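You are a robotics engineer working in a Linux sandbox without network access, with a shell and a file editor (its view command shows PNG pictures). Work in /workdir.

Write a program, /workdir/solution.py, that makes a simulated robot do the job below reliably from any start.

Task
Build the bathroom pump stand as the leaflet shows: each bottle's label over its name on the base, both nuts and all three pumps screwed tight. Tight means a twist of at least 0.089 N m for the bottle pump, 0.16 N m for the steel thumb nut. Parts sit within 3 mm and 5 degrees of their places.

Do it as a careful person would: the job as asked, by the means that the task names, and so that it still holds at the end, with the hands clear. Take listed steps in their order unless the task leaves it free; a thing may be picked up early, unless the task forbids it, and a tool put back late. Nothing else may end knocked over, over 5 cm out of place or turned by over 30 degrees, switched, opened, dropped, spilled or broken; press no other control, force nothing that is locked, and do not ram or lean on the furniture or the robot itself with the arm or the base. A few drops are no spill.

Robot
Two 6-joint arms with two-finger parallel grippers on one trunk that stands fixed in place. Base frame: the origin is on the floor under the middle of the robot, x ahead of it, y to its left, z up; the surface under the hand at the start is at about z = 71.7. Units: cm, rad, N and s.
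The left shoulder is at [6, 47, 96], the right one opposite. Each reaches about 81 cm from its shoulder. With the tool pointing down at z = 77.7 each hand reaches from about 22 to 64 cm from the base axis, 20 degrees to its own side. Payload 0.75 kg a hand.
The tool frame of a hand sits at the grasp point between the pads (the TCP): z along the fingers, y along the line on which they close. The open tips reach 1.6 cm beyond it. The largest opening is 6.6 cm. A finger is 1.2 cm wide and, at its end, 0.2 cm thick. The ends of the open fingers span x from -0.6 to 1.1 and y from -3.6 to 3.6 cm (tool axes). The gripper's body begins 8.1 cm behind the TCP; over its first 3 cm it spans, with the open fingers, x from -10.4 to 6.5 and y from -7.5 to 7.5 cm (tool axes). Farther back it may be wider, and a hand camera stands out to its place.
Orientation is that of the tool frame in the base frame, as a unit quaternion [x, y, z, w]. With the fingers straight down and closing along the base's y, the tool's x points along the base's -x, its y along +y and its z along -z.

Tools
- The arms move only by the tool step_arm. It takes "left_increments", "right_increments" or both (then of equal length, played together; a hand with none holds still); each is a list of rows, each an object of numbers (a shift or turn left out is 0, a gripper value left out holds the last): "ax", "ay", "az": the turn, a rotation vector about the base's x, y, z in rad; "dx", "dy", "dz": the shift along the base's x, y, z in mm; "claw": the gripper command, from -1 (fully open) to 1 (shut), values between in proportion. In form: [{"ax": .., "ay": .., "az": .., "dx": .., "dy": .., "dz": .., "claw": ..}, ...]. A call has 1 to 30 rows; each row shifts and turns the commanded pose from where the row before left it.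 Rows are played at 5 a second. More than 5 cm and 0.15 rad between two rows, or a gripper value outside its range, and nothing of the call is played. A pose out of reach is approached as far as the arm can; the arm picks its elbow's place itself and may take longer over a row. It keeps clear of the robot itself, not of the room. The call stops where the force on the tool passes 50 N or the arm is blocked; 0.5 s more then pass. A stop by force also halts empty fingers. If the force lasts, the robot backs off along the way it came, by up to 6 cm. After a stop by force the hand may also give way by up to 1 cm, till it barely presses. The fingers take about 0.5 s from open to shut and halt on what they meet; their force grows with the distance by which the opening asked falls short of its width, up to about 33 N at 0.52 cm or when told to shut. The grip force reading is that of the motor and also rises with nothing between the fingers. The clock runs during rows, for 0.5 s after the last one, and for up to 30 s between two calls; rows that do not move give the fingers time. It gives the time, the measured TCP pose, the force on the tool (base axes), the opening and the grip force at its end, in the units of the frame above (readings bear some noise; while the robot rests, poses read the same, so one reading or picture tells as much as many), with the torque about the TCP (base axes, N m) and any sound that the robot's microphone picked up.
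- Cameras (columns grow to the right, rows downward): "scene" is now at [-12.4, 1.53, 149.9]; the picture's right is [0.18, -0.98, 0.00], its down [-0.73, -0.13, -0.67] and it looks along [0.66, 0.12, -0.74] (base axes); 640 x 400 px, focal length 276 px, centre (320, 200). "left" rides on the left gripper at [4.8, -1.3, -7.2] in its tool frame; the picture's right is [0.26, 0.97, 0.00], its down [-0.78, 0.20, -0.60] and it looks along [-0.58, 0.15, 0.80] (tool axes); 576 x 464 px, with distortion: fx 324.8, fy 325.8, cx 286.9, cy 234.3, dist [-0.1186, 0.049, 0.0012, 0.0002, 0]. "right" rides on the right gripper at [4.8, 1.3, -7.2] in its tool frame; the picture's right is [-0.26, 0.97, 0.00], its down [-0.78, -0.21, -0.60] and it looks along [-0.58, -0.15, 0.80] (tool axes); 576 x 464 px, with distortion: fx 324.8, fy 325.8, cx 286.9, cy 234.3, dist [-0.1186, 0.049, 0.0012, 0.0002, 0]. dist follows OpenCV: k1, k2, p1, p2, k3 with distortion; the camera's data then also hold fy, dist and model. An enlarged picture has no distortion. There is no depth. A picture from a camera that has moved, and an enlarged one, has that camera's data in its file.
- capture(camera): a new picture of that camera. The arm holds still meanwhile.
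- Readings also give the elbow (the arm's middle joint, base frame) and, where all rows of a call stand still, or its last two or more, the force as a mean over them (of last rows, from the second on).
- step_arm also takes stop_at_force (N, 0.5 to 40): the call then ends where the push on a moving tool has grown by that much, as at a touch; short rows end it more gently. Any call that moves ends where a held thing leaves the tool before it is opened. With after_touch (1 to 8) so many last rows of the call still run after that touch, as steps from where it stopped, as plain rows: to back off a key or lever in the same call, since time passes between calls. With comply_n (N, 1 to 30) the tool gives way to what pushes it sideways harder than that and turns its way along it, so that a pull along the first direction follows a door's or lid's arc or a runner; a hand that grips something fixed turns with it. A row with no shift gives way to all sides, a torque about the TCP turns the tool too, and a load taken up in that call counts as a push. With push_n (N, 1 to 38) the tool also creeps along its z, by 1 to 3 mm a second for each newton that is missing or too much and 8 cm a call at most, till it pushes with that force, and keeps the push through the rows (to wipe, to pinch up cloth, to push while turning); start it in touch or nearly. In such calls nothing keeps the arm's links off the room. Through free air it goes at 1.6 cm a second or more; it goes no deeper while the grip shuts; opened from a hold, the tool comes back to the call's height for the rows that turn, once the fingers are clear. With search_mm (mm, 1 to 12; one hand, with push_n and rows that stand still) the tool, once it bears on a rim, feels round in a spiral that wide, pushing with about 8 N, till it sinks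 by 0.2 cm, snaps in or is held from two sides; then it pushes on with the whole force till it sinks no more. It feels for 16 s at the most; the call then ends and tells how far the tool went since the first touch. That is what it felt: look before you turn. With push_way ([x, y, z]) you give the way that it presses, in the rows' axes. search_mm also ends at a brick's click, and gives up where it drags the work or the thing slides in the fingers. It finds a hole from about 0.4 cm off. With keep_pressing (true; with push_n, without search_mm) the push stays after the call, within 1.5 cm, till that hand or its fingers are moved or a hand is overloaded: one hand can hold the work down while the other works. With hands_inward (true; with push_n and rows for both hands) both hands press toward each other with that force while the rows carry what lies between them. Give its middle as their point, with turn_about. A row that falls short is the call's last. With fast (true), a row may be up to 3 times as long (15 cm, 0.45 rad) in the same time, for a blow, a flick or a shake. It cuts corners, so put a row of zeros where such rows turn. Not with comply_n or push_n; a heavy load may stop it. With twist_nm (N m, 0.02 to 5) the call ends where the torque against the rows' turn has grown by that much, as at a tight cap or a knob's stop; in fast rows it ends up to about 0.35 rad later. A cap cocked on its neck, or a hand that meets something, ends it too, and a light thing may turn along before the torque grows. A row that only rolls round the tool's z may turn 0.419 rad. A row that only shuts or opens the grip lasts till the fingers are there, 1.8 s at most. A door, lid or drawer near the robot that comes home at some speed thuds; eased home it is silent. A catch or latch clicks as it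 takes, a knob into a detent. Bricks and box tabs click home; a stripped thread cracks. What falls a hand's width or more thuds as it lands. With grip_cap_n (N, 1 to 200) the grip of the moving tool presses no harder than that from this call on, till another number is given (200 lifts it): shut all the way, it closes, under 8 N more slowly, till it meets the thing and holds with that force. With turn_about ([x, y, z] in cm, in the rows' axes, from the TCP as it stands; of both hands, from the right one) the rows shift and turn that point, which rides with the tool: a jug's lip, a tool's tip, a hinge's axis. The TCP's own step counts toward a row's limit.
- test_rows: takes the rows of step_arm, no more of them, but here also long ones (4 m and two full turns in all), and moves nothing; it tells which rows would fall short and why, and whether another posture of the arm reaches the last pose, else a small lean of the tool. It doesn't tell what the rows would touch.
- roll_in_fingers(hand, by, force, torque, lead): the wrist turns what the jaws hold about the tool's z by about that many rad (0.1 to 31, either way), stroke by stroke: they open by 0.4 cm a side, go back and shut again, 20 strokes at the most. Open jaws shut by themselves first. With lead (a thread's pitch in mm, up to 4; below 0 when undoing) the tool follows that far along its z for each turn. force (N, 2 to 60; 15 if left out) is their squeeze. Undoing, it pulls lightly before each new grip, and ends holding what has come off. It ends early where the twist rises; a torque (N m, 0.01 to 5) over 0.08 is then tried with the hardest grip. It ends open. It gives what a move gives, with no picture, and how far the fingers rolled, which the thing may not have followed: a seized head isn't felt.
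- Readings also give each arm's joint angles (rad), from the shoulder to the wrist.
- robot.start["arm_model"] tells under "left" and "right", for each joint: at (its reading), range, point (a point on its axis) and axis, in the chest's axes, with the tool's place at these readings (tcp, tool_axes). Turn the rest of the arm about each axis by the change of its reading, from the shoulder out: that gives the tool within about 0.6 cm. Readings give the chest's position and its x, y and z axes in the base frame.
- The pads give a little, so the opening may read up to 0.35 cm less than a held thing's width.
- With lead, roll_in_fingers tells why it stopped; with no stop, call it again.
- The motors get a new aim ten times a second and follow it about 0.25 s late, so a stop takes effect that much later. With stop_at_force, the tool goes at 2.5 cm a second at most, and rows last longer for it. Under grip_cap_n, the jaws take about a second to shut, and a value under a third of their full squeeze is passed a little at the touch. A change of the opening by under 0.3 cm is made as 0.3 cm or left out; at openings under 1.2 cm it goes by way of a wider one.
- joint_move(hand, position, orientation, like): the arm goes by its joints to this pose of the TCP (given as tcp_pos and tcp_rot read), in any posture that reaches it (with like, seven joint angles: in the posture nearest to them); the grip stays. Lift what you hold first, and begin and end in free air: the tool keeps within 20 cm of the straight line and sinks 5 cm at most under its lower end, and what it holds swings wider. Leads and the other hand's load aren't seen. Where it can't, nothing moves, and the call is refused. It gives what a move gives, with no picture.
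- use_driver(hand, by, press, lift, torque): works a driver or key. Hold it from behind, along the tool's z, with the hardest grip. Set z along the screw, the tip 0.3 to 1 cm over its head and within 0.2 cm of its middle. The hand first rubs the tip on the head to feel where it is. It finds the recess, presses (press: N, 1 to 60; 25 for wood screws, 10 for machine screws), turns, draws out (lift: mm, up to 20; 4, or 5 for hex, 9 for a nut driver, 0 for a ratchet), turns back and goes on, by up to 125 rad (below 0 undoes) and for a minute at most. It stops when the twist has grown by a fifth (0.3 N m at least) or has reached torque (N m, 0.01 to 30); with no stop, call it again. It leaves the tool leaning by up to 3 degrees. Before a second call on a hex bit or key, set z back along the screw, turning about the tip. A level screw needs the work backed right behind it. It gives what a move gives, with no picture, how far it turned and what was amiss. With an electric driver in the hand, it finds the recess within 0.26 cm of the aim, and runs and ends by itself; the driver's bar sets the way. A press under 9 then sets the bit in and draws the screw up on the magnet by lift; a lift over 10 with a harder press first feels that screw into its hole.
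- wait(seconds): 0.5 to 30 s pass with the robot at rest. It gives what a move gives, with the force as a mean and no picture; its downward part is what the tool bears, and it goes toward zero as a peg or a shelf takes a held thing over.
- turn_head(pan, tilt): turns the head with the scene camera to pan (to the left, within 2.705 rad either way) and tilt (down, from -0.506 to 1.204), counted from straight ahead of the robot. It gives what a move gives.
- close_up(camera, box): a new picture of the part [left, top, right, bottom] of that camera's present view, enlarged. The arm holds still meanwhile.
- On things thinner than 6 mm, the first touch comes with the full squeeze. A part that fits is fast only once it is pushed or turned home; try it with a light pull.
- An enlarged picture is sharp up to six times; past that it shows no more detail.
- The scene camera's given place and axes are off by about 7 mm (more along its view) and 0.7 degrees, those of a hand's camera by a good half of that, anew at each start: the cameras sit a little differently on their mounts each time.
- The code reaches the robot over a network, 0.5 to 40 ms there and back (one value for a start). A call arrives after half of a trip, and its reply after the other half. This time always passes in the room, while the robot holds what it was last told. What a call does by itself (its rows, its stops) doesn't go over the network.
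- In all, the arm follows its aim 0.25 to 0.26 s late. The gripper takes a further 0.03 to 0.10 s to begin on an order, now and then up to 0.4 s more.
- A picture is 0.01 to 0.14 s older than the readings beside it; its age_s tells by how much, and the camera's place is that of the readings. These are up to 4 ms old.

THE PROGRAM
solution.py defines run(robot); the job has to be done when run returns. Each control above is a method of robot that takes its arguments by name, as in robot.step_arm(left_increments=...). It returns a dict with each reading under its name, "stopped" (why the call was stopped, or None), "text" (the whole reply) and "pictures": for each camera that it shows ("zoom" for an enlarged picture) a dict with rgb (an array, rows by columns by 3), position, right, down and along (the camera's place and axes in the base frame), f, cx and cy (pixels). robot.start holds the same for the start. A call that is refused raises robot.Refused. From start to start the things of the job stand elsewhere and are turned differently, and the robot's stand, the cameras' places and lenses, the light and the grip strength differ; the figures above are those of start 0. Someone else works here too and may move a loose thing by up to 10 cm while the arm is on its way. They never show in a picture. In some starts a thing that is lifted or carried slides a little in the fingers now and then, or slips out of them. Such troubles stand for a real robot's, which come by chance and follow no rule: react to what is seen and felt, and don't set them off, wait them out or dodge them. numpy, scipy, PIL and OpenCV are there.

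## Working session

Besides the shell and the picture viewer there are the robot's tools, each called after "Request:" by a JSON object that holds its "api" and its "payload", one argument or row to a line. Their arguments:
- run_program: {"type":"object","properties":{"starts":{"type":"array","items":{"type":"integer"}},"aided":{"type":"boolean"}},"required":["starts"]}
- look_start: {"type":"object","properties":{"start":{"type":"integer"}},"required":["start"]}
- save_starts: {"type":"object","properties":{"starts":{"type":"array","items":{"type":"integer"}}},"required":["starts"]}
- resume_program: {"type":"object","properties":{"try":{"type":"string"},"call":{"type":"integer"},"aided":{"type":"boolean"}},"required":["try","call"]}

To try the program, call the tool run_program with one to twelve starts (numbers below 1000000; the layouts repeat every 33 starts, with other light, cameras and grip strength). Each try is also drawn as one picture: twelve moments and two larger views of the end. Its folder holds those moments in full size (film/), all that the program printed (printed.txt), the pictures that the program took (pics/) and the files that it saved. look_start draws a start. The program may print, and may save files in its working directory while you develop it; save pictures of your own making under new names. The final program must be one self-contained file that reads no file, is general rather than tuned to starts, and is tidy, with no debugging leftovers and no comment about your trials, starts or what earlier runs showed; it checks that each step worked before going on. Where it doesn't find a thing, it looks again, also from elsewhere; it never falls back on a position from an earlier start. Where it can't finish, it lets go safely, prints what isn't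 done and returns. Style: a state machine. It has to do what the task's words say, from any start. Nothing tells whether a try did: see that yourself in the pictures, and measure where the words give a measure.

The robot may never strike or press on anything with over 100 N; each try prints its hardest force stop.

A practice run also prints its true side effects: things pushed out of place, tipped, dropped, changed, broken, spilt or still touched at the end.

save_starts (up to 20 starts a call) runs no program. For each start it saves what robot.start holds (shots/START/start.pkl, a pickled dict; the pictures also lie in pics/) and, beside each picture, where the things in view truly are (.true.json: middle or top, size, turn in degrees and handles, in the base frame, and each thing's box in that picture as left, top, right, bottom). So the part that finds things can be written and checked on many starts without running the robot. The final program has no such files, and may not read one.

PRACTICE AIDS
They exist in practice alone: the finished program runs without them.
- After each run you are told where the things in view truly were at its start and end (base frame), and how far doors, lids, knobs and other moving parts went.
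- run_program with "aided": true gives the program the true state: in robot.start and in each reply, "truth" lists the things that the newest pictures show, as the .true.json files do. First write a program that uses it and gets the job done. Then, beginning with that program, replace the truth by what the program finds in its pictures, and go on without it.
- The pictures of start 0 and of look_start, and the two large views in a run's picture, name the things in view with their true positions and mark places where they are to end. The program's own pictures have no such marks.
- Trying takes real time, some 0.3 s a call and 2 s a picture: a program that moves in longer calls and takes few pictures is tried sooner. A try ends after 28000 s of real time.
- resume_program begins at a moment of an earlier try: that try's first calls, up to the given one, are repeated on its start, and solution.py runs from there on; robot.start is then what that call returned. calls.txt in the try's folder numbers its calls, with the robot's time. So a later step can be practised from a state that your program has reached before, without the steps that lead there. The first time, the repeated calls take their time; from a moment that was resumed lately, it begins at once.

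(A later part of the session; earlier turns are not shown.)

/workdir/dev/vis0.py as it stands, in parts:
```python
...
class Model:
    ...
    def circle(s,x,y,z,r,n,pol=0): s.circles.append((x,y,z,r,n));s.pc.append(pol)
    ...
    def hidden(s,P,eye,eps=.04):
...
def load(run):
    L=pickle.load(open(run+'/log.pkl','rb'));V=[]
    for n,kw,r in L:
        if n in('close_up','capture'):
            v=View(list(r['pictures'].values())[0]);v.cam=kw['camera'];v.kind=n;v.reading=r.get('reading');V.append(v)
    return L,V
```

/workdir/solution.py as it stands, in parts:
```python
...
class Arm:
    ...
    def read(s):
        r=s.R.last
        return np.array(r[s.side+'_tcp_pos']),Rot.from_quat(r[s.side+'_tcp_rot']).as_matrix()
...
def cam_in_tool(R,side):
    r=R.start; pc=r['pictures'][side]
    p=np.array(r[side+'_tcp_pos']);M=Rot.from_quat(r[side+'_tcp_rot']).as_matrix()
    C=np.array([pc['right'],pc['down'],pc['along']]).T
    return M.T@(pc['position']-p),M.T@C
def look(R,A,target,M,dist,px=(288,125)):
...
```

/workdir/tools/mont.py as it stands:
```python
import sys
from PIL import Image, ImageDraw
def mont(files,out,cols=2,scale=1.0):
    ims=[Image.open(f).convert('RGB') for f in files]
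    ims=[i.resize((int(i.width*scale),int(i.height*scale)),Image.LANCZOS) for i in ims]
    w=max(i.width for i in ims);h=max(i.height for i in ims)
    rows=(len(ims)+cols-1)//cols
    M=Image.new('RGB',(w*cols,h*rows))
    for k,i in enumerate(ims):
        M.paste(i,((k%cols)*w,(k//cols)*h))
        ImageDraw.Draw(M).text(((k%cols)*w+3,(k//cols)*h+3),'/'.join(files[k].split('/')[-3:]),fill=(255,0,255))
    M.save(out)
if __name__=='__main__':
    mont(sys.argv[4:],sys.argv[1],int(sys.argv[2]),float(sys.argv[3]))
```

View /workdir/v/a.png

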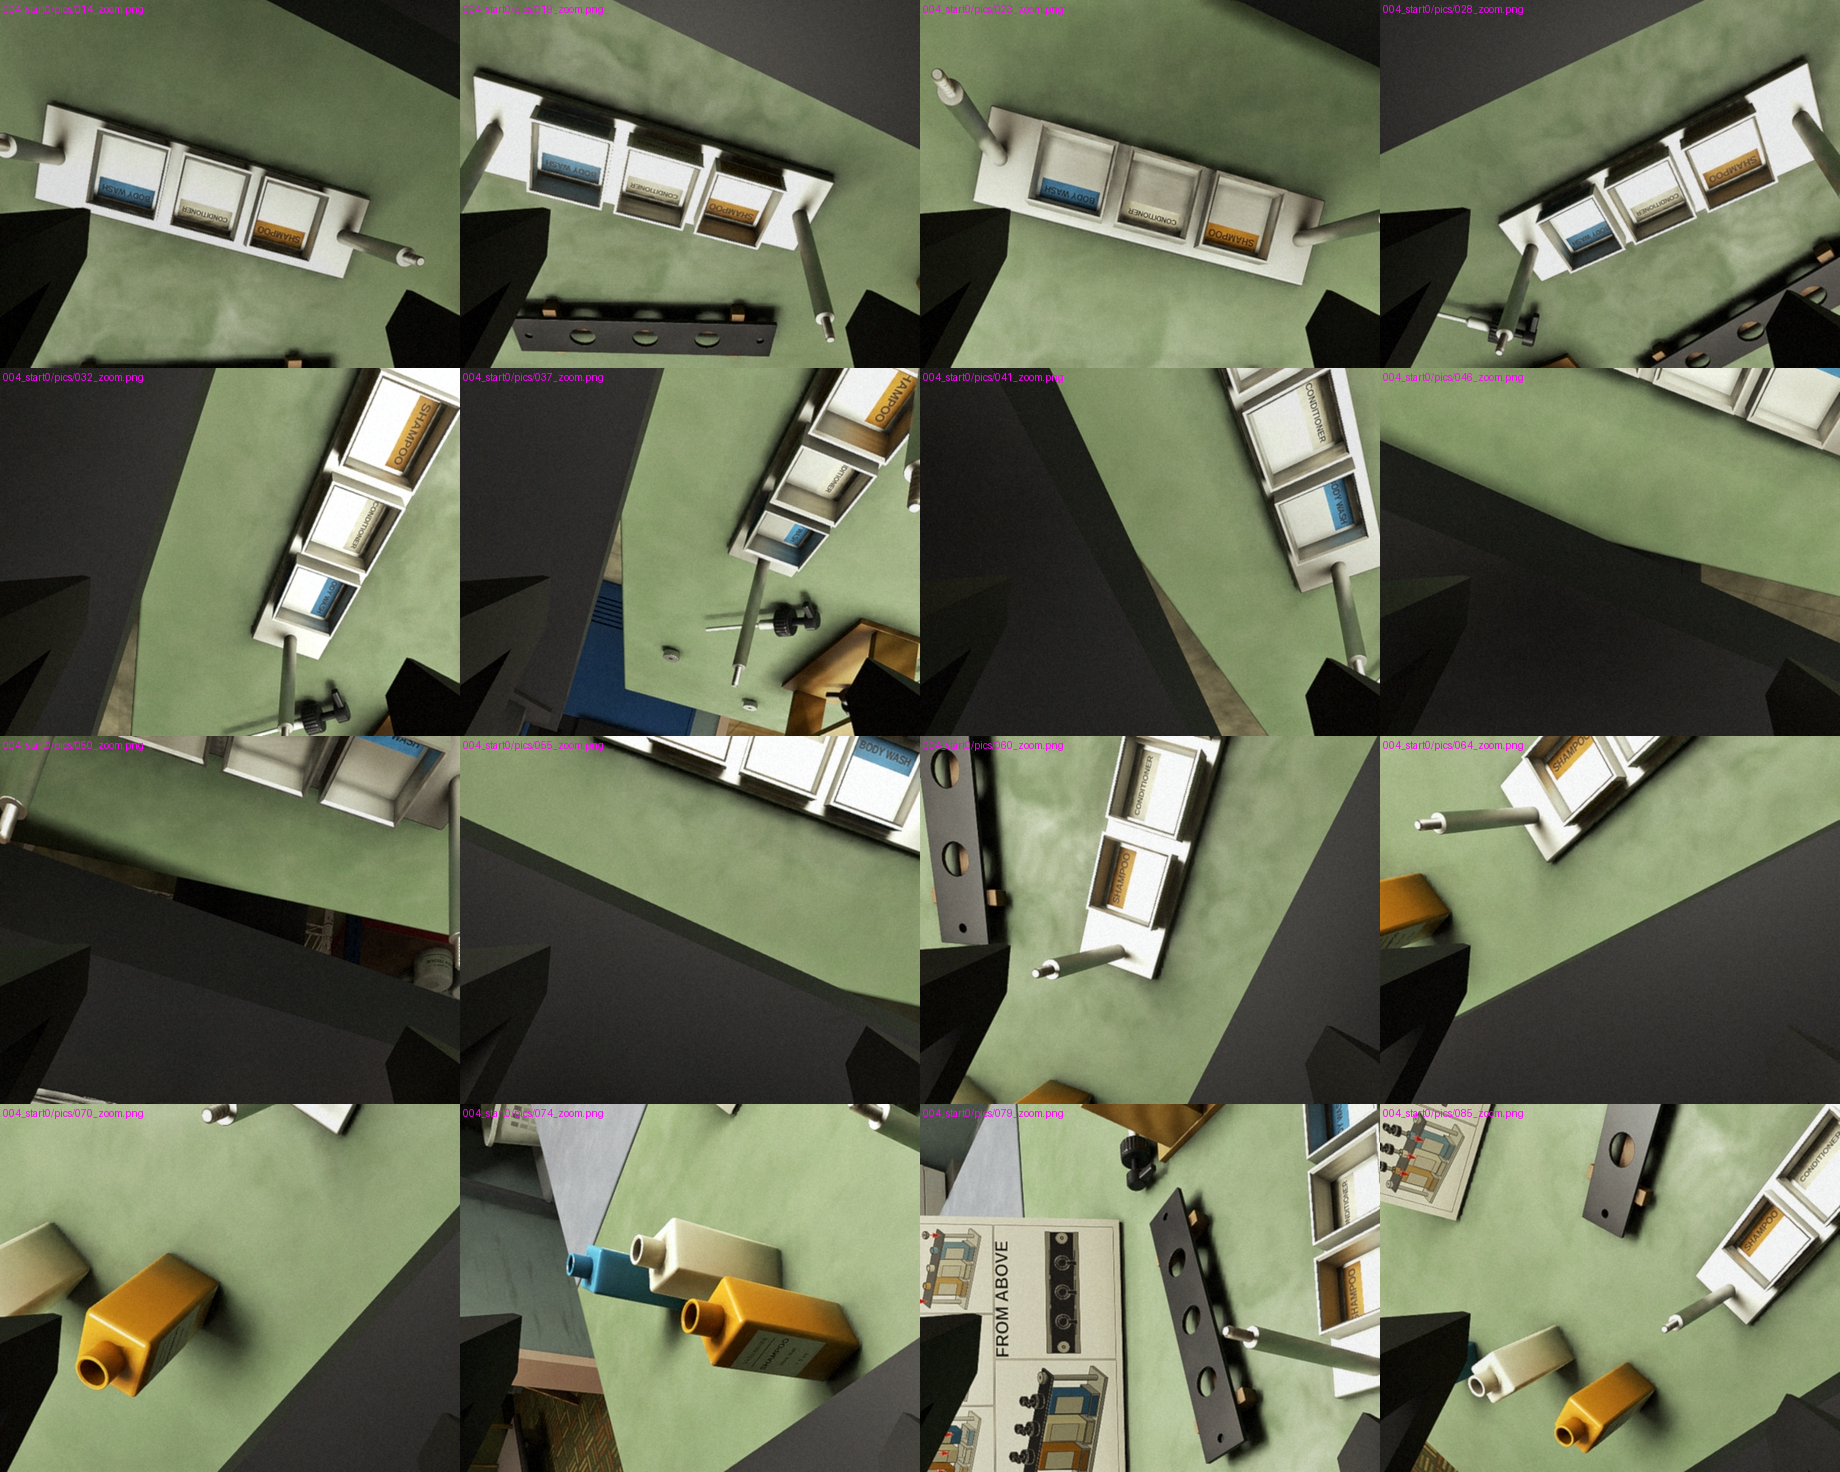

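View /workdir/v/b.png

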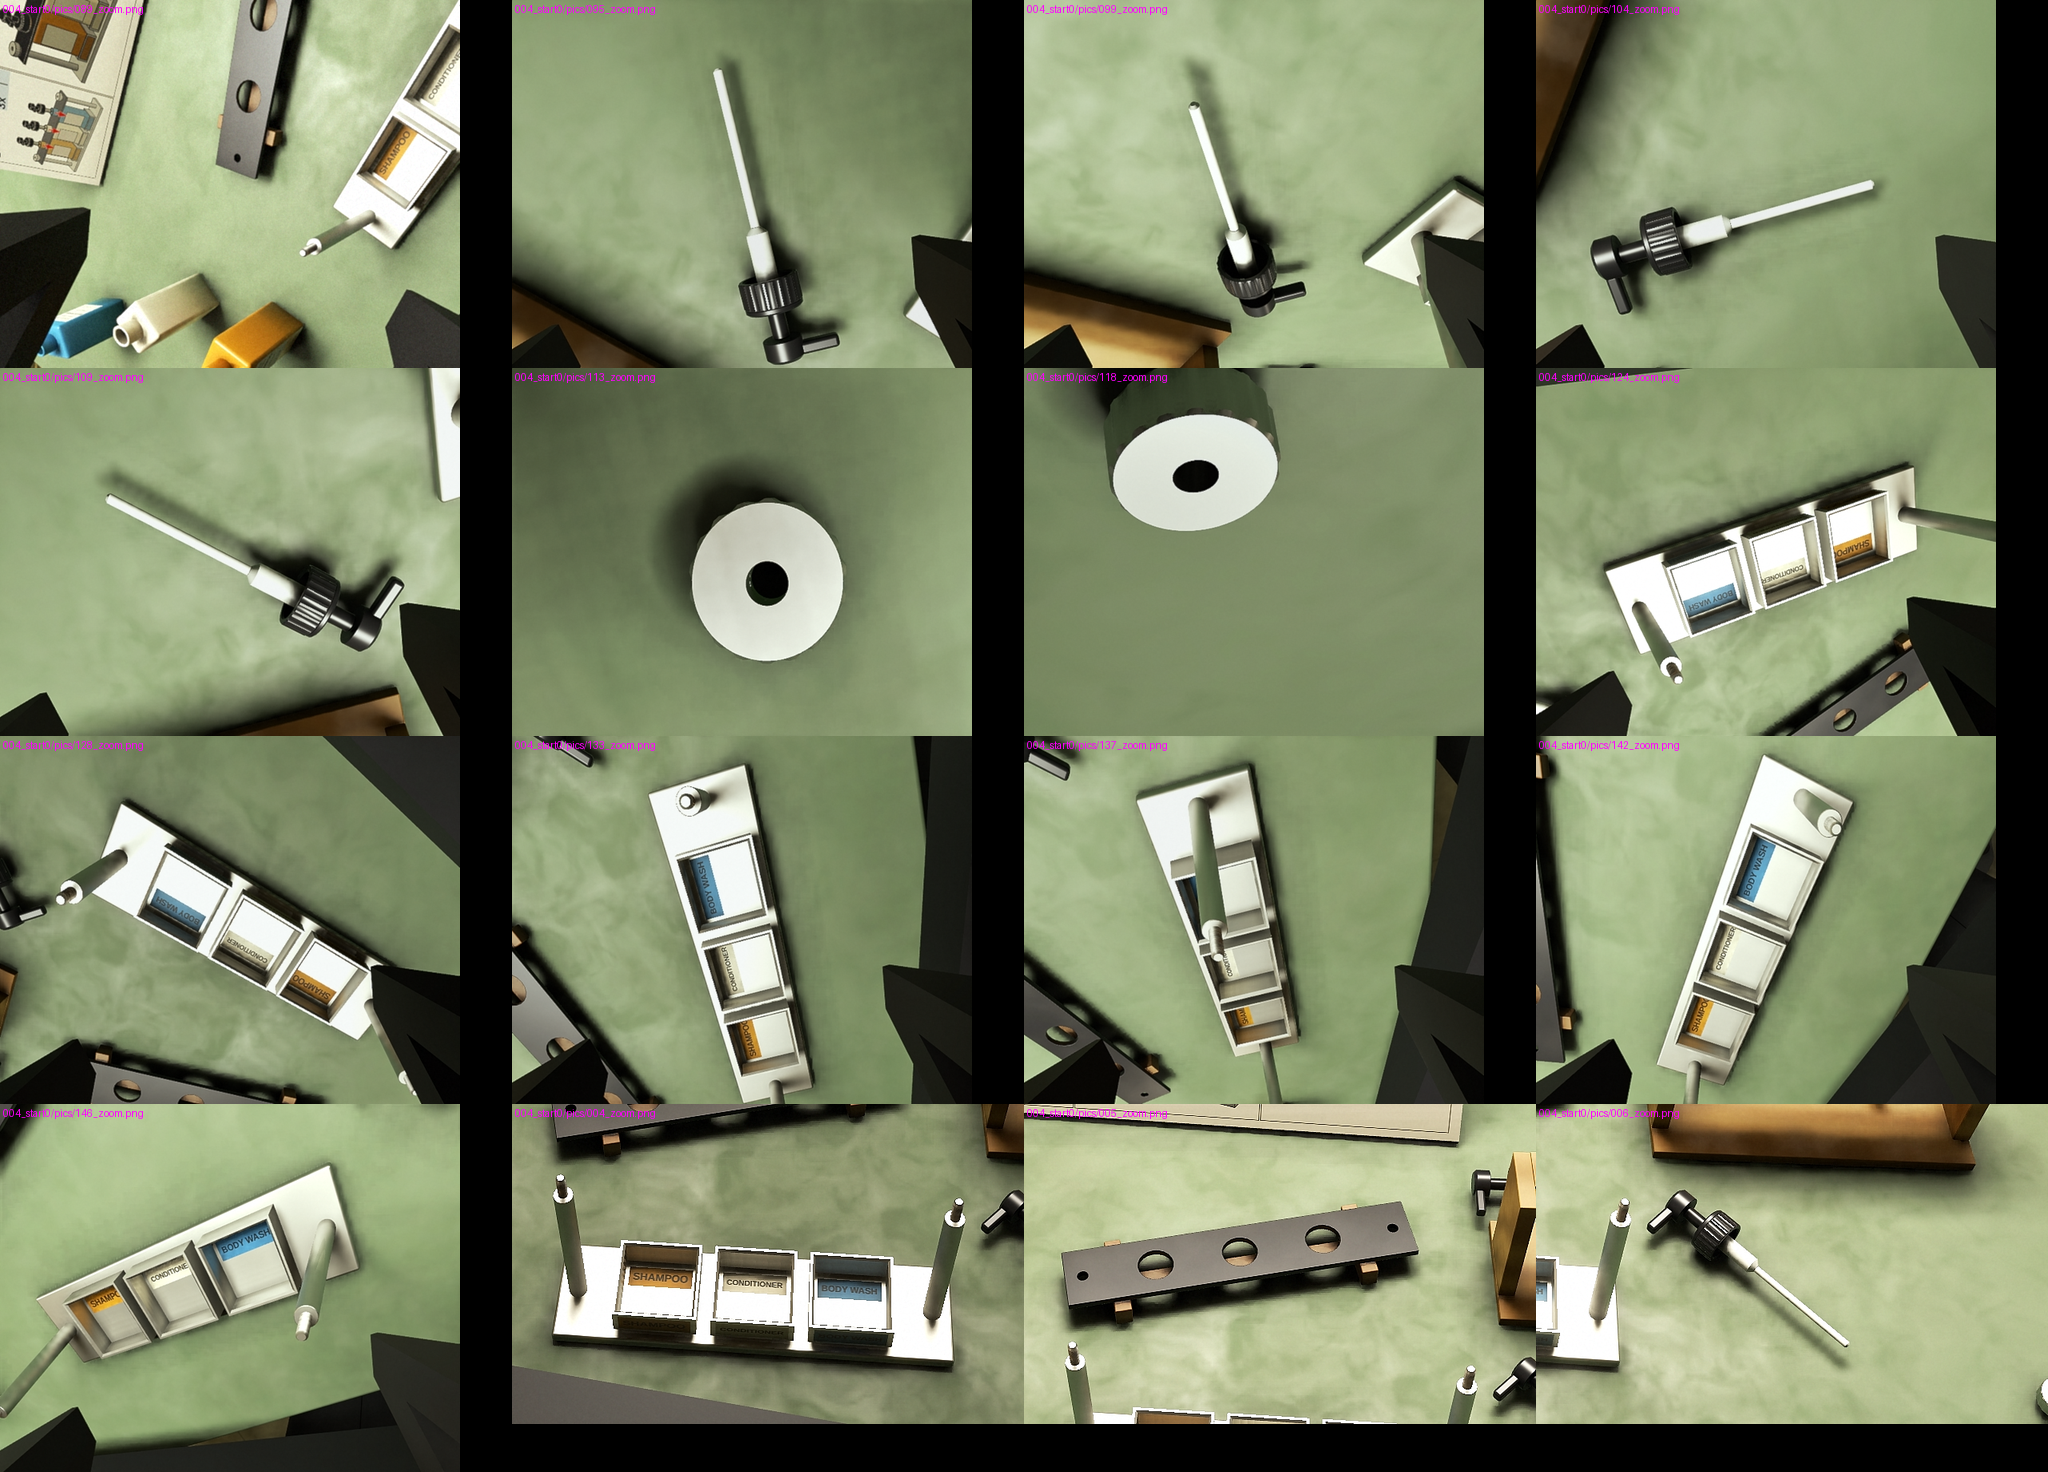

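```bash
cd /workdir && df -h . | tail -1 && mkdir -p src
cat > src/a_geometry.py <<'E'
"""Builds the bathroom pump stand: three bottles, the collar plate, two nuts, three pumps.

Lengths are in cm, angles in rad; a pose is a 4 x 4 matrix in the robot's base frame.
"""
import functools
import itertools

import cv2
import numpy as np
from scipy.optimize import least_squares
from scipy.spatial import ConvexHull
from scipy.spatial.transform import Rotation

# ---------------------------------------------------------------------------------------------
# Geometry
# ---------------------------------------------------------------------------------------------

PI = np.pi
UP = np.array([0.0, 0.0, 1.0])
norm = np.linalg.norm
rad = np.radians


def pose(place=(0, 0, 0), axes=np.eye(3)):
    result = np.eye(4)
    result[:3, :3], result[:3, 3] = axes, place
    return result


def shift(x=0.0, y=0.0, z=0.0):
    return pose((x, y, z))


def turn_x(angle):
    c, s = np.cos(angle), np.sin(angle)
    return np.array([[1, 0, 0, 0], [0, c, -s, 0], [0, s, c, 0], [0, 0, 0, 1]])


def turn_y(angle):
    c, s = np.cos(angle), np.sin(angle)
    return np.array([[c, 0, s, 0], [0, 1, 0, 0], [-s, 0, c, 0], [0, 0, 0, 1]])


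def turn_z(angle):
    c, s = np.cos(angle), np.sin(angle)
    return np.array([[c, -s, 0, 0], [s, c, 0, 0], [0, 0, 1, 0], [0, 0, 0, 1]])


def inv(m):
    return pose(-m[:3, :3].T @ m[:3, 3], m[:3, :3].T)


def from_vector(v):
    """The pose of a shift and a rotation vector."""
    return pose(v[:3], cv2.Rodrigues(np.array(v[3:6], float))[0])


def to_vector(m):
    return np.r_[m[:3, 3], Rotation.from_matrix(m[:3, :3]).as_rotvec()]


def nudged(m, v):
    """The pose m shifted by v[:3] and turned by v[3:] about its own origin, in outer axes."""
    return pose(m[:3, 3] + v[:3], from_vector(v)[:3, :3] @ m[:3, :3])


def difference(a, b):
    """The nudge that takes pose b to pose a."""
    return to_vector(pose(a[:3, 3] - b[:3, 3], a[:3, :3] @ b[:3, :3].T))


def put(m, points):
    return np.asarray(points, float) @ m[:3, :3].T + m[:3, 3]


def unit(v):
    return v / (norm(v, axis=-1, keepdims=True) + 1e-12)


def wrap(angle, period=2 * PI):
    return (angle + period / 2) % period - period / 2


def heading(v):
    return np.arctan2(v[1], v[0])


def angle_between(a, b):
    return np.arccos(np.clip(unit(a) @ unit(b), -1, 1))


def spaced(a, b, step):
    """Points from a to b, both included, no farther apart than step."""
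    a, b = np.asarray(a, float), np.asarray(b, float)
    return np.linspace(a, b, int(np.ceil(norm(b - a) / step - 1e-9)) + 1)


def box_corners(low, high):
    return np.array(list(itertools.product(*zip(low, high))), float)


def disc_corners(x, y, z, radius, count=12):
    angle = np.arange(count) * 2 * PI / count
    return np.c_[x + radius * np.cos(angle), y + radius * np.sin(angle), np.full(count, z)]


class Solid:
    """A union of convex pieces, kept as their planes and as points along their edges."""

    def __init__(self, planes, starts, points):
        self.planes, self.starts, self.points = planes, starts, points
        self.low, self.high = points.min(0), points.max(0)

    @classmethod
    def around(cls, pieces, step=0.6):
        """The solid whose pieces are the hulls of these sets of corners."""
        planes, points = [], []
        for corners in pieces:
            hull = ConvexHull(corners)
            flat = hull.equations.round(5)
            planes.append(np.unique(flat, axis=0))
            for face, neighbours in enumerate(hull.neighbors):
                for k, other in enumerate(neighbours):
                    if other > face and (flat[face] != flat[other]).any():
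                        points.append(spaced(*hull.points[np.delete(hull.simplices[face], k)], step))
        points = np.vstack(points)
        _, keep = np.unique(np.round(points / (0.4 * step)), axis=0, return_index=True)
        points = np.vstack([points[keep], *pieces])
        starts = np.cumsum([0] + [len(p) for p in planes[:-1]])
        return cls(np.vstack(planes), starts, np.unique(points.round(3), axis=0))

    def at(self, m):
        return Solid(self.planes @ inv(m), self.starts, put(m, self.points))

    def distance(self, points):
        """A lower bound of each point's distance; below zero inside."""
        beyond = self.planes[:, :3] @ points.T + self.planes[:, 3:]
        return np.maximum.reduceat(beyond, self.starts).min(0)

    def gap(self, other, limit):
        """The room between two solids, or limit where there is more."""
        if (self.low > other.high + limit).any() or (other.low > self.high + limit).any():
            return limit
        least = limit
        for a, b in ((self, other), (other, self)):
            near = b.points[((b.points > a.low - limit) & (b.points < a.high + limit)).all(1)]
            if len(near):
                least = min(least, a.distance(near).min())
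        return least

    def hides(self, points, eye, shrink=0.04):
        """Tells for each point whether the solid lies between it and the eye."""
        start = self.planes[:, :3] @ points.T + self.planes[:, 3:] + shrink
        end = self.planes[:, :3] @ eye[:, None] + self.planes[:, 3:] + shrink
        falls = start > end
        crossing = start / np.where(falls, start - end, start - end - 1e-9)
        enter = np.maximum.reduceat(np.where(falls, crossing, 0), self.starts)
        leave = np.minimum.reduceat(np.where(falls, 1, crossing), self.starts)
        return (np.maximum(enter, 0) < np.minimum(leave, 1)).any(0)


class Shape:
    """A thing's form: convex pieces, and samples of the edges that it shows in pictures.

    A sample's tone is 1 where the thing is brighter than what lies beyond the edge, -1 where
    it is darker, and 0 where it may be either.
    """

    def __init__(self, step=0.6):
        self.pieces, self.rows, self.step = [], [], step

    def box(self, low, high):
        self.pieces.append(box_corners(low, high))

    def cylinder(self, x, y, low, high, radius, count=12):
        self.pieces.append(np.vstack([disc_corners(x, y, z, radius, count) for z in (low, high)]))

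    def line(self, a, b, outward, count, tone=0, radius=0.0):
        a, b = np.array(a, float), np.array(b, float)
        for t in 0.05 + 0.9 * (np.arange(count) + 0.5) / count:
            self.rows.append(np.r_[a + t * (b - a), unit(b - a), outward, radius, tone])

    def frame(self, x, y, z, half_x, half_y, count_x, count_y, tone=0):
        for s in (-1, 1):
            edge_x, edge_y = x + s * half_x, y + s * half_y
            self.line((x - half_x, edge_y, z), (x + half_x, edge_y, z), (0, s, 0), count_x, tone)
            self.line((edge_x, y - half_y, z), (edge_x, y + half_y, z), (s, 0, 0), count_y, tone)

    def ring(self, x, y, z, radius, count, tone=0):
        for u, v, _ in disc_corners(0, 0, 0, 1, count):
            self.rows.append(np.r_[x + radius * u, y + radius * v, z, -v, u, 0, u, v, 0, 0, tone])

    def rod(self, a, b, radius, count, tone=0):
        """The two outlines of a round rod, which depend on where it is seen from."""
        for s in (-1, 1):
            self.line(a, b, (0, 0, 0), count, tone, s * radius)

    @functools.cached_property
    def solid(self):
        return Solid.around(self.pieces, self.step)

    @functools.cached_property
    def table(self):
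        return np.array(self.rows)

    def edges(self, eye):
        """Place, direction, outward direction and tone of the samples that face this eye."""
        place, along, outward, radius, tone = np.split(self.table, (3, 6, 9, 10), axis=1)
        sight = eye - place
        sight -= along * (sight * along).sum(1, keepdims=True)
        sine = np.clip(radius / (norm(sight, axis=1, keepdims=True) + 1e-9), -1, 1)
        side = np.cross(along, unit(sight))
        place = place + radius * (unit(sight) * sine + side * np.sqrt(1 - sine ** 2))
        shown = ~self.solid.hides(place, eye)
        return place[shown], along[shown], (outward + side * np.sign(radius))[shown], tone[shown, 0]
E
cat > src/c_view.py <<'E'


# ---------------------------------------------------------------------------------------------
# Pictures, and fitting shapes to them
# ---------------------------------------------------------------------------------------------

def camera_pose(picture):
    u, _, v = np.linalg.svd(np.array([picture["right"], picture["down"], picture["along"]]).T)
    return pose(picture["position"], u @ v)


class View:
    """A picture without distortion, with the camera's pose and the solids that may hide things."""

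    def __init__(self, picture, camera, screens=()):
        self.rgb, self.f = picture["rgb"], picture["f"]
        self.centre = np.array([picture["cx"], picture["cy"]]) - 0.5
        self.size = np.array(self.rgb.shape[1::-1])
        self.camera, self.screens = camera, list(screens)

    @property
    def eye(self):
        return self.camera[:3, 3]

    @functools.cached_property
    def smooth(self):
        return cv2.GaussianBlur(self.rgb.astype(np.float32), (0, 0), 0.8)

    def project(self, points):
        local = (points - self.eye) @ self.camera[:3, :3]
        return local[..., :2] / np.maximum(local[..., 2:], 1e-3) * self.f + self.centre

    def shows(self, points, others=(), border=3):
        """Tells for each point whether it is in the picture and not hidden."""
        pixels = self.project(points)
        shown = ((pixels > border) & (pixels < self.size - 1 - border)).all(1)
        for solid in itertools.chain(self.screens, others):
            if not shown.any():
                break
            shown[shown] = ~solid.hides(points[shown], self.eye)
        return shown

    def sample(self, pixels, image=None):
        """The colours at a two-dimensional array of pixel places."""
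        pixels = pixels.astype(np.float32)
        image = self.smooth if image is None else image
        return cv2.remap(image, pixels[..., 0], pixels[..., 1], cv2.INTER_LINEAR,
                         borderMode=cv2.BORDER_REPLICATE)

    def outline(self, shape, where, others=()):
        """Place, pixel, outward normal and tone of the edge samples that should be in view."""
        place, along, outward, tone = shape.edges(put(inv(where), self.eye))
        place, along, outward = put(where, place), along @ where[:3, :3].T, outward @ where[:3, :3].T
        pixels = self.project(place)
        tangent = (self.project(place + 0.01 * along) - pixels) / 0.01
        normal = unit(tangent[:, ::-1] * (1, -1))
        lean = ((self.project(place + 0.01 * outward) - pixels) * normal).sum(1)
        normal *= np.where(lean < 0, -1, 1)[:, None]
        keep = norm(tangent, axis=1) > 0.2 * self.f / norm(place - self.eye, axis=1)
        keep[keep] = self.shows(place[keep], others)
        return place[keep], pixels[keep], normal[keep], tone[keep]

    def find_edges(self, pixels, normal, tone, reach):
        """Looks along each normal for the best edge; gives its offset and its strength, 0 to 1."""
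        offsets = np.arange(-reach - 1, reach + 1.01, 0.5)
        line = pixels[:, None] + offsets[:, None] * normal[:, None]
        aside = 1.5 * (normal[:, ::-1] * (1, -1))[:, None]
        profile = (self.sample(line - aside) + self.sample(line) + self.sample(line + aside)) / 3
        rise = profile[:, 2:] - profile[:, :-2]
        step = norm(rise, axis=2) * (rise.sum(2) * tone[:, None] <= 0)
        inner, offsets = step[:, 1:-1], offsets[2:-2]
        peaks = np.where((inner >= step[:, 2:]) & (inner > step[:, :-2]), inner, 0)
        best = (peaks / (peaks + 15) * np.exp(-0.5 * (offsets / (0.6 * reach)) ** 2)).argmax(1)
        rows = np.arange(len(pixels))
        before, top, after = (step[rows, best + k] for k in range(3))
        fine = 0.25 * (before - after) / np.minimum(before - 2 * top + after, -1e-6)
        strength = peaks[rows, best]
        return np.where(strength > 0, offsets[best] + fine, 0), strength / (strength + 10)


class Fit:
    """A shape's pose fitted to the edges in some views.

    spread tells how far the pose may be off (a nudge); reaches are the search widths in pixels.
    quality is the share of the expected edge samples that were found, count their number.
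    """

    def __init__(self, shape, guess, views, spread, reaches=(10, 6, 4, 3, 2, 2), others=(), start=None):
        prior = np.diag(1 / np.square(spread))
        self.pose = guess if start is None else start
        self.quality, self.count, self.information = 0.0, 0, np.zeros((6, 6))
        for reach in reaches:
            found = [m for m in (self._measure(shape, v, reach, others) for v in views) if m]
            if not found:
                self.quality, self.count = 0.0, 0
                return
            slope, offset, strength = (np.concatenate(column) for column in zip(*found))
            pull = prior @ difference(guess, self.pose)
            change = np.zeros(6)
            for _ in range(6):
                weight = strength / (1 + ((offset - slope @ change) / (0.3 * reach)) ** 2) ** 2
                self.information = slope.T @ (slope * weight[:, None])
                change = np.linalg.solve(self.information + prior, slope.T @ (weight * offset) + pull)
            self.pose = nudged(self.pose, change)
            hits = (np.abs(offset - slope @ change) < reaches[-1] / 2) & (strength > 0.3)
            self.quality, self.count = hits.mean(), len(hits)

    def _measure(self, shape, view, reach, others):
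        place, pixels, normal, tone = view.outline(shape, self.pose, others)
        if not len(place):
            return None
        depth = (place - view.eye) @ view.camera[:3, 2]
        inward = -((pixels - view.centre) * normal).sum(1)
        gradient = np.c_[view.f * normal, inward] @ view.camera[:3, :3].T / depth[:, None]
        slope = np.c_[gradient, np.cross(place - self.pose[:3, 3], gradient)]
        return (slope, *view.find_edges(pixels, normal, tone, reach))
E
cat > dev/lib.py <<'E'
import glob,pickle,sys,os,time,json
for _f in sorted(glob.glob('/workdir/src/*.py')): exec(compile(open(_f).read(),_f,'exec'))
np.set_printoptions(precision=3,suppress=True,linewidth=220)
def draw(v,shape,M,im=None,s=1,col=(255,0,255),others=()):
    if im is None: im=cv2.resize(v.rgb[...,::-1].copy(),None,fx=s,fy=s,interpolation=cv2.INTER_CUBIC)
    P,u,n,t=v.outline(shape,M,others)
    for a,b in zip(u,n):
        t=np.array([b[1],-b[0]])*1.5
        cv2.line(im,tuple(np.round(((a-t+.5)*s-.5)*16).astype(int)),tuple(np.round(((a+t+.5)*s-.5)*16).astype(int)),col,1,cv2.LINE_AA,4)
    return im
def dots(v,P,im=None,s=1,col=(255,0,255)):
    if im is None: im=cv2.resize(v.rgb[...,::-1].copy(),None,fx=s,fy=s,interpolation=cv2.INTER_CUBIC)
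    for a in v.project(P):
        if abs(a).max()<5000: cv2.circle(im,tuple(np.round(((a+.5)*s-.5)*16).astype(int)),12,col,-1,cv2.LINE_AA,4)
    return im
def tile(ims,cols):
    h=max(i.shape[0] for i in ims);w=max(i.shape[1] for i in ims);rows=(len(ims)+cols-1)//cols
    O=np.zeros((h*rows,w*cols,3),np.uint8)
    for k,i in enumerate(ims): O[k//cols*h:k//cols*h+i.shape[0],k%cols*w:k%cols*w+i.shape[1]]=i
    return O
def gam(im,g=.5): return (255*(im/255.)**g).astype(np.uint8)
def truth_pose(t):
    return pose(t['centre'])@turn_z(rad(t['yaw']))
E
python3 - <<'E'
import pickle
L=pickle.load(open('/workdir/runs/004_start0/log.pkl','rb'))
st=L[0][2]
print(st.keys())
print(st['truth'][0])
for k in st:
    if k not in('pictures','truth','text','arm_model'): print(k,st[k])
for n,kw,r in L:
    if n=='close_up' and kw['camera']=='left':
        print(kw,{k:v for k,v in r['pictures']['zoom'].items() if k!='rgb'},r['text']);break
for n,kw,r in L:
    if n=='step_arm':
        print(r['text'],r.keys());break
print([ (t['name'],t) for t in st['truth'] if 'pump' in t['name']][:3])
E
```

```text
/dev/vda        252G  2.1G   80G   3% /
dict_keys(['stopped', 'text', 'clock', 'left_tcp_pos', 'left_tcp_rot', 'left_wrist_force', 'left_wrist_torque', 'left_gripper_width', 'left_grip_force', 'left_joint angles', 'left_elbow', 'right_tcp_pos', 'right_tcp_rot', 'right_wrist_force', 'right_wrist_torque', 'right_gripper_width', 'right_grip_force', 'right_joint angles', 'right_elbow', 'chest position', 'chest axes', 'head pan, tilt', 'pictures', 'arm_model'])Traceback (most recent call last):
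  File "<stdin>", line 5, in <module>
KeyError: 'truth'
```

```bash
cd /workdir && python3 - <<'E'
import pickle
L=pickle.load(open('/workdir/runs/006_start0/log.pkl','rb'))
st=L[0][2]
for k in st:
    if k not in('pictures','truth','text','arm_model'): print(k,st[k])
for n,kw,r in L:
    if n=='close_up' and kw['camera']=='left':
        print(kw,{k:v for k,v in r['pictures']['zoom'].items() if k!='rgb'},r['text']);break
for n,kw,r in L:
    if n=='step_arm':
        print(r['text'],r.keys());break
print([ t for t in st['truth'] if 'pump' in t['name']][:3])
print({k:v for k,v in st['pictures']['left'].items() if k!='rgb'})
E
P=runs/005_start0/pics; python3 tools/mont.py v/a.png 4 0.8 $P/003_zoom.png $P/006_zoom.png $P/009_zoom.png $P/012_zoom.png $P/015_zoom.png $P/021_right.png $P/025_right.png $P/028_right.png $P/031_right.png $P/035_right.png $P/040_zoom.png $P/042_zoom.png $P/045_zoom.png $P/047_zoom.png $P/049_zoom.png $P/052_zoom.png
```

```text
stopped None
clock 0.0
left_tcp_pos [40.36, 25.9, 104.09]
left_tcp_rot [0.0, 1.0, 0.005, -0.01]
left_wrist_force [-0.4, 0.1, 0.1]
left_wrist_torque [-0.02, 0.0, 0.0]
left_gripper_width 6.59
left_grip_force 0.1
left_joint angles [0.55, 0.164, 0.0, 1.424, 0.002, 1.576, 0.548]
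left_elbow [15.19, 41.4, 124.59]
right_tcp_pos [32.95, -12.48, 100.75]
right_tcp_rot [-0.004, 1.0, -0.009, -0.007]
right_wrist_force [0.0, -0.2, 0.2]
right_wrist_torque [0.01, 0.04, 0.0]
right_gripper_width 6.59
right_grip_force 0.0
right_joint angles [0.908, 0.291, 0.0, 1.356, 0.0, 1.517, 0.901]
right_elbow [14.8, -35.7, 123.01]
chest position [-0.02, -0.01, 96.02]
chest axes [[1.0, 0.0001, 0.0], [-0.0001, 1.0, 0.0], [0.0, 0.0, 1.0]]
head pan, tilt [0.183, 0.834]
{'camera': 'left', 'box': [127, 0, 449, 260]} {'position': array([ 11.96,   3.57, 112.24]), 'right': array([0.7759, 0.467 , 0.4243]), 'down': array([ 0.3005, -0.8648,  0.4022]), 'along': array([ 0.5547, -0.1846, -0.8113]), 'f': 539.5, 'cx': 286.1, 'cy': 417.0, 'age_s': 0.025} 1.66 times; it has an f, cx and cy of its own
clock: 2.6
left_tcp_pos: [26.76, 53.28, 107.9]
left_tcp_rot: [-0.149, 0.988, -0.001, 0.025]
left_wrist_force: [5.7, 0.7, 4.8]
left_wrist_torque: [0.06, 0.06, 0.12]
left_gripper_width: 6.59
left_grip_force: 0.1
left_joint angles: [-0.3, -0.499, 0.0, 1.981, 0.009, 1.611, -0.002]
left_elbow: [-2.71, 44.3, 125.18]
right_tcp_pos: [32.96, -12.46, 100.75]
right_tcp_rot: [-0.004, 1.0, -0.009, -0.007]
right_wrist_force: [0.7, 0.7, 0.3]
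right_wrist_torque: [-0.11, 0.03, 0.0]
right_gripper_width: 6.59
right_grip_force: 0.2
right_joint angles: [0.908, 0.291, 0.0, 1.356, 0.0, 1.517, 0.901]
right_elbow: [14.8, -35.7, 123.01]
left joints allow a turn about the tool's z of: [2.967, -2.967]
chest position: [-0.02, -0.01, 96.02]
chest axes: [[1.0, 0.0, 0.0], [0.0, 1.0, 0.0], [0.0, 0.0, 1.0]]
head pan, tilt: [0.183, 0.834] dict_keys(['stopped', 'text', 'clock', 'left_tcp_pos', 'left_tcp_rot', 'left_wrist_force', 'left_wrist_torque', 'left_gripper_width', 'left_grip_force', 'left_joint angles', 'left_elbow', 'right_tcp_pos', 'right_tcp_rot', 'right_wrist_force', 'right_wrist_torque', 'right_gripper_width', 'right_grip_force', 'right_joint angles', 'right_elbow', "left joints allow a turn about the tool's z of", 'chest position', 'chest axes', 'head pan, tilt', 'truth', 'pictures', 'real', 'qc', 'side'])
[{'name': 'pump stand base', 'centre': [29.8, 7.2, 78.6], 'size': [25.6, 6.8, 13.8], 'yaw': -84.0, 'tilt': 0, 'foot_top_z': [71.7, 85.5]}, {'name': 'bottle pump', 'centre': [57.9, -25.5, 74.0], 'size': [3.0, 4.4, 14.2], 'yaw': -126.0, 'tilt': 90, 'foot_top_z': [72.3, 75.6]}, {'name': 'bottle pump', 'centre': [56.2, -11.7, 73.1], 'size': [3.0, 4.4, 14.2], 'yaw': -173.0, 'tilt': 90, 'foot_top_z': [71.5, 74.8]}]
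{'position': array([ 35.77,  24.59, 111.4 ]), 'right': array([-0.2538,  0.9671,  0.0166]), 'down': array([0.7874, 0.1967, 0.5843]), 'along': array([ 0.5618,  0.1613, -0.8114]), 'f': 324.8, 'cx': 286.9, 'cy': 234.3, 'fy': 325.8, 'dist': array([-0.1186,  0.049 ,  0.0012,  0.0002,  0.    ]), 'model': 'radial', 'age_s': 0.021}
```

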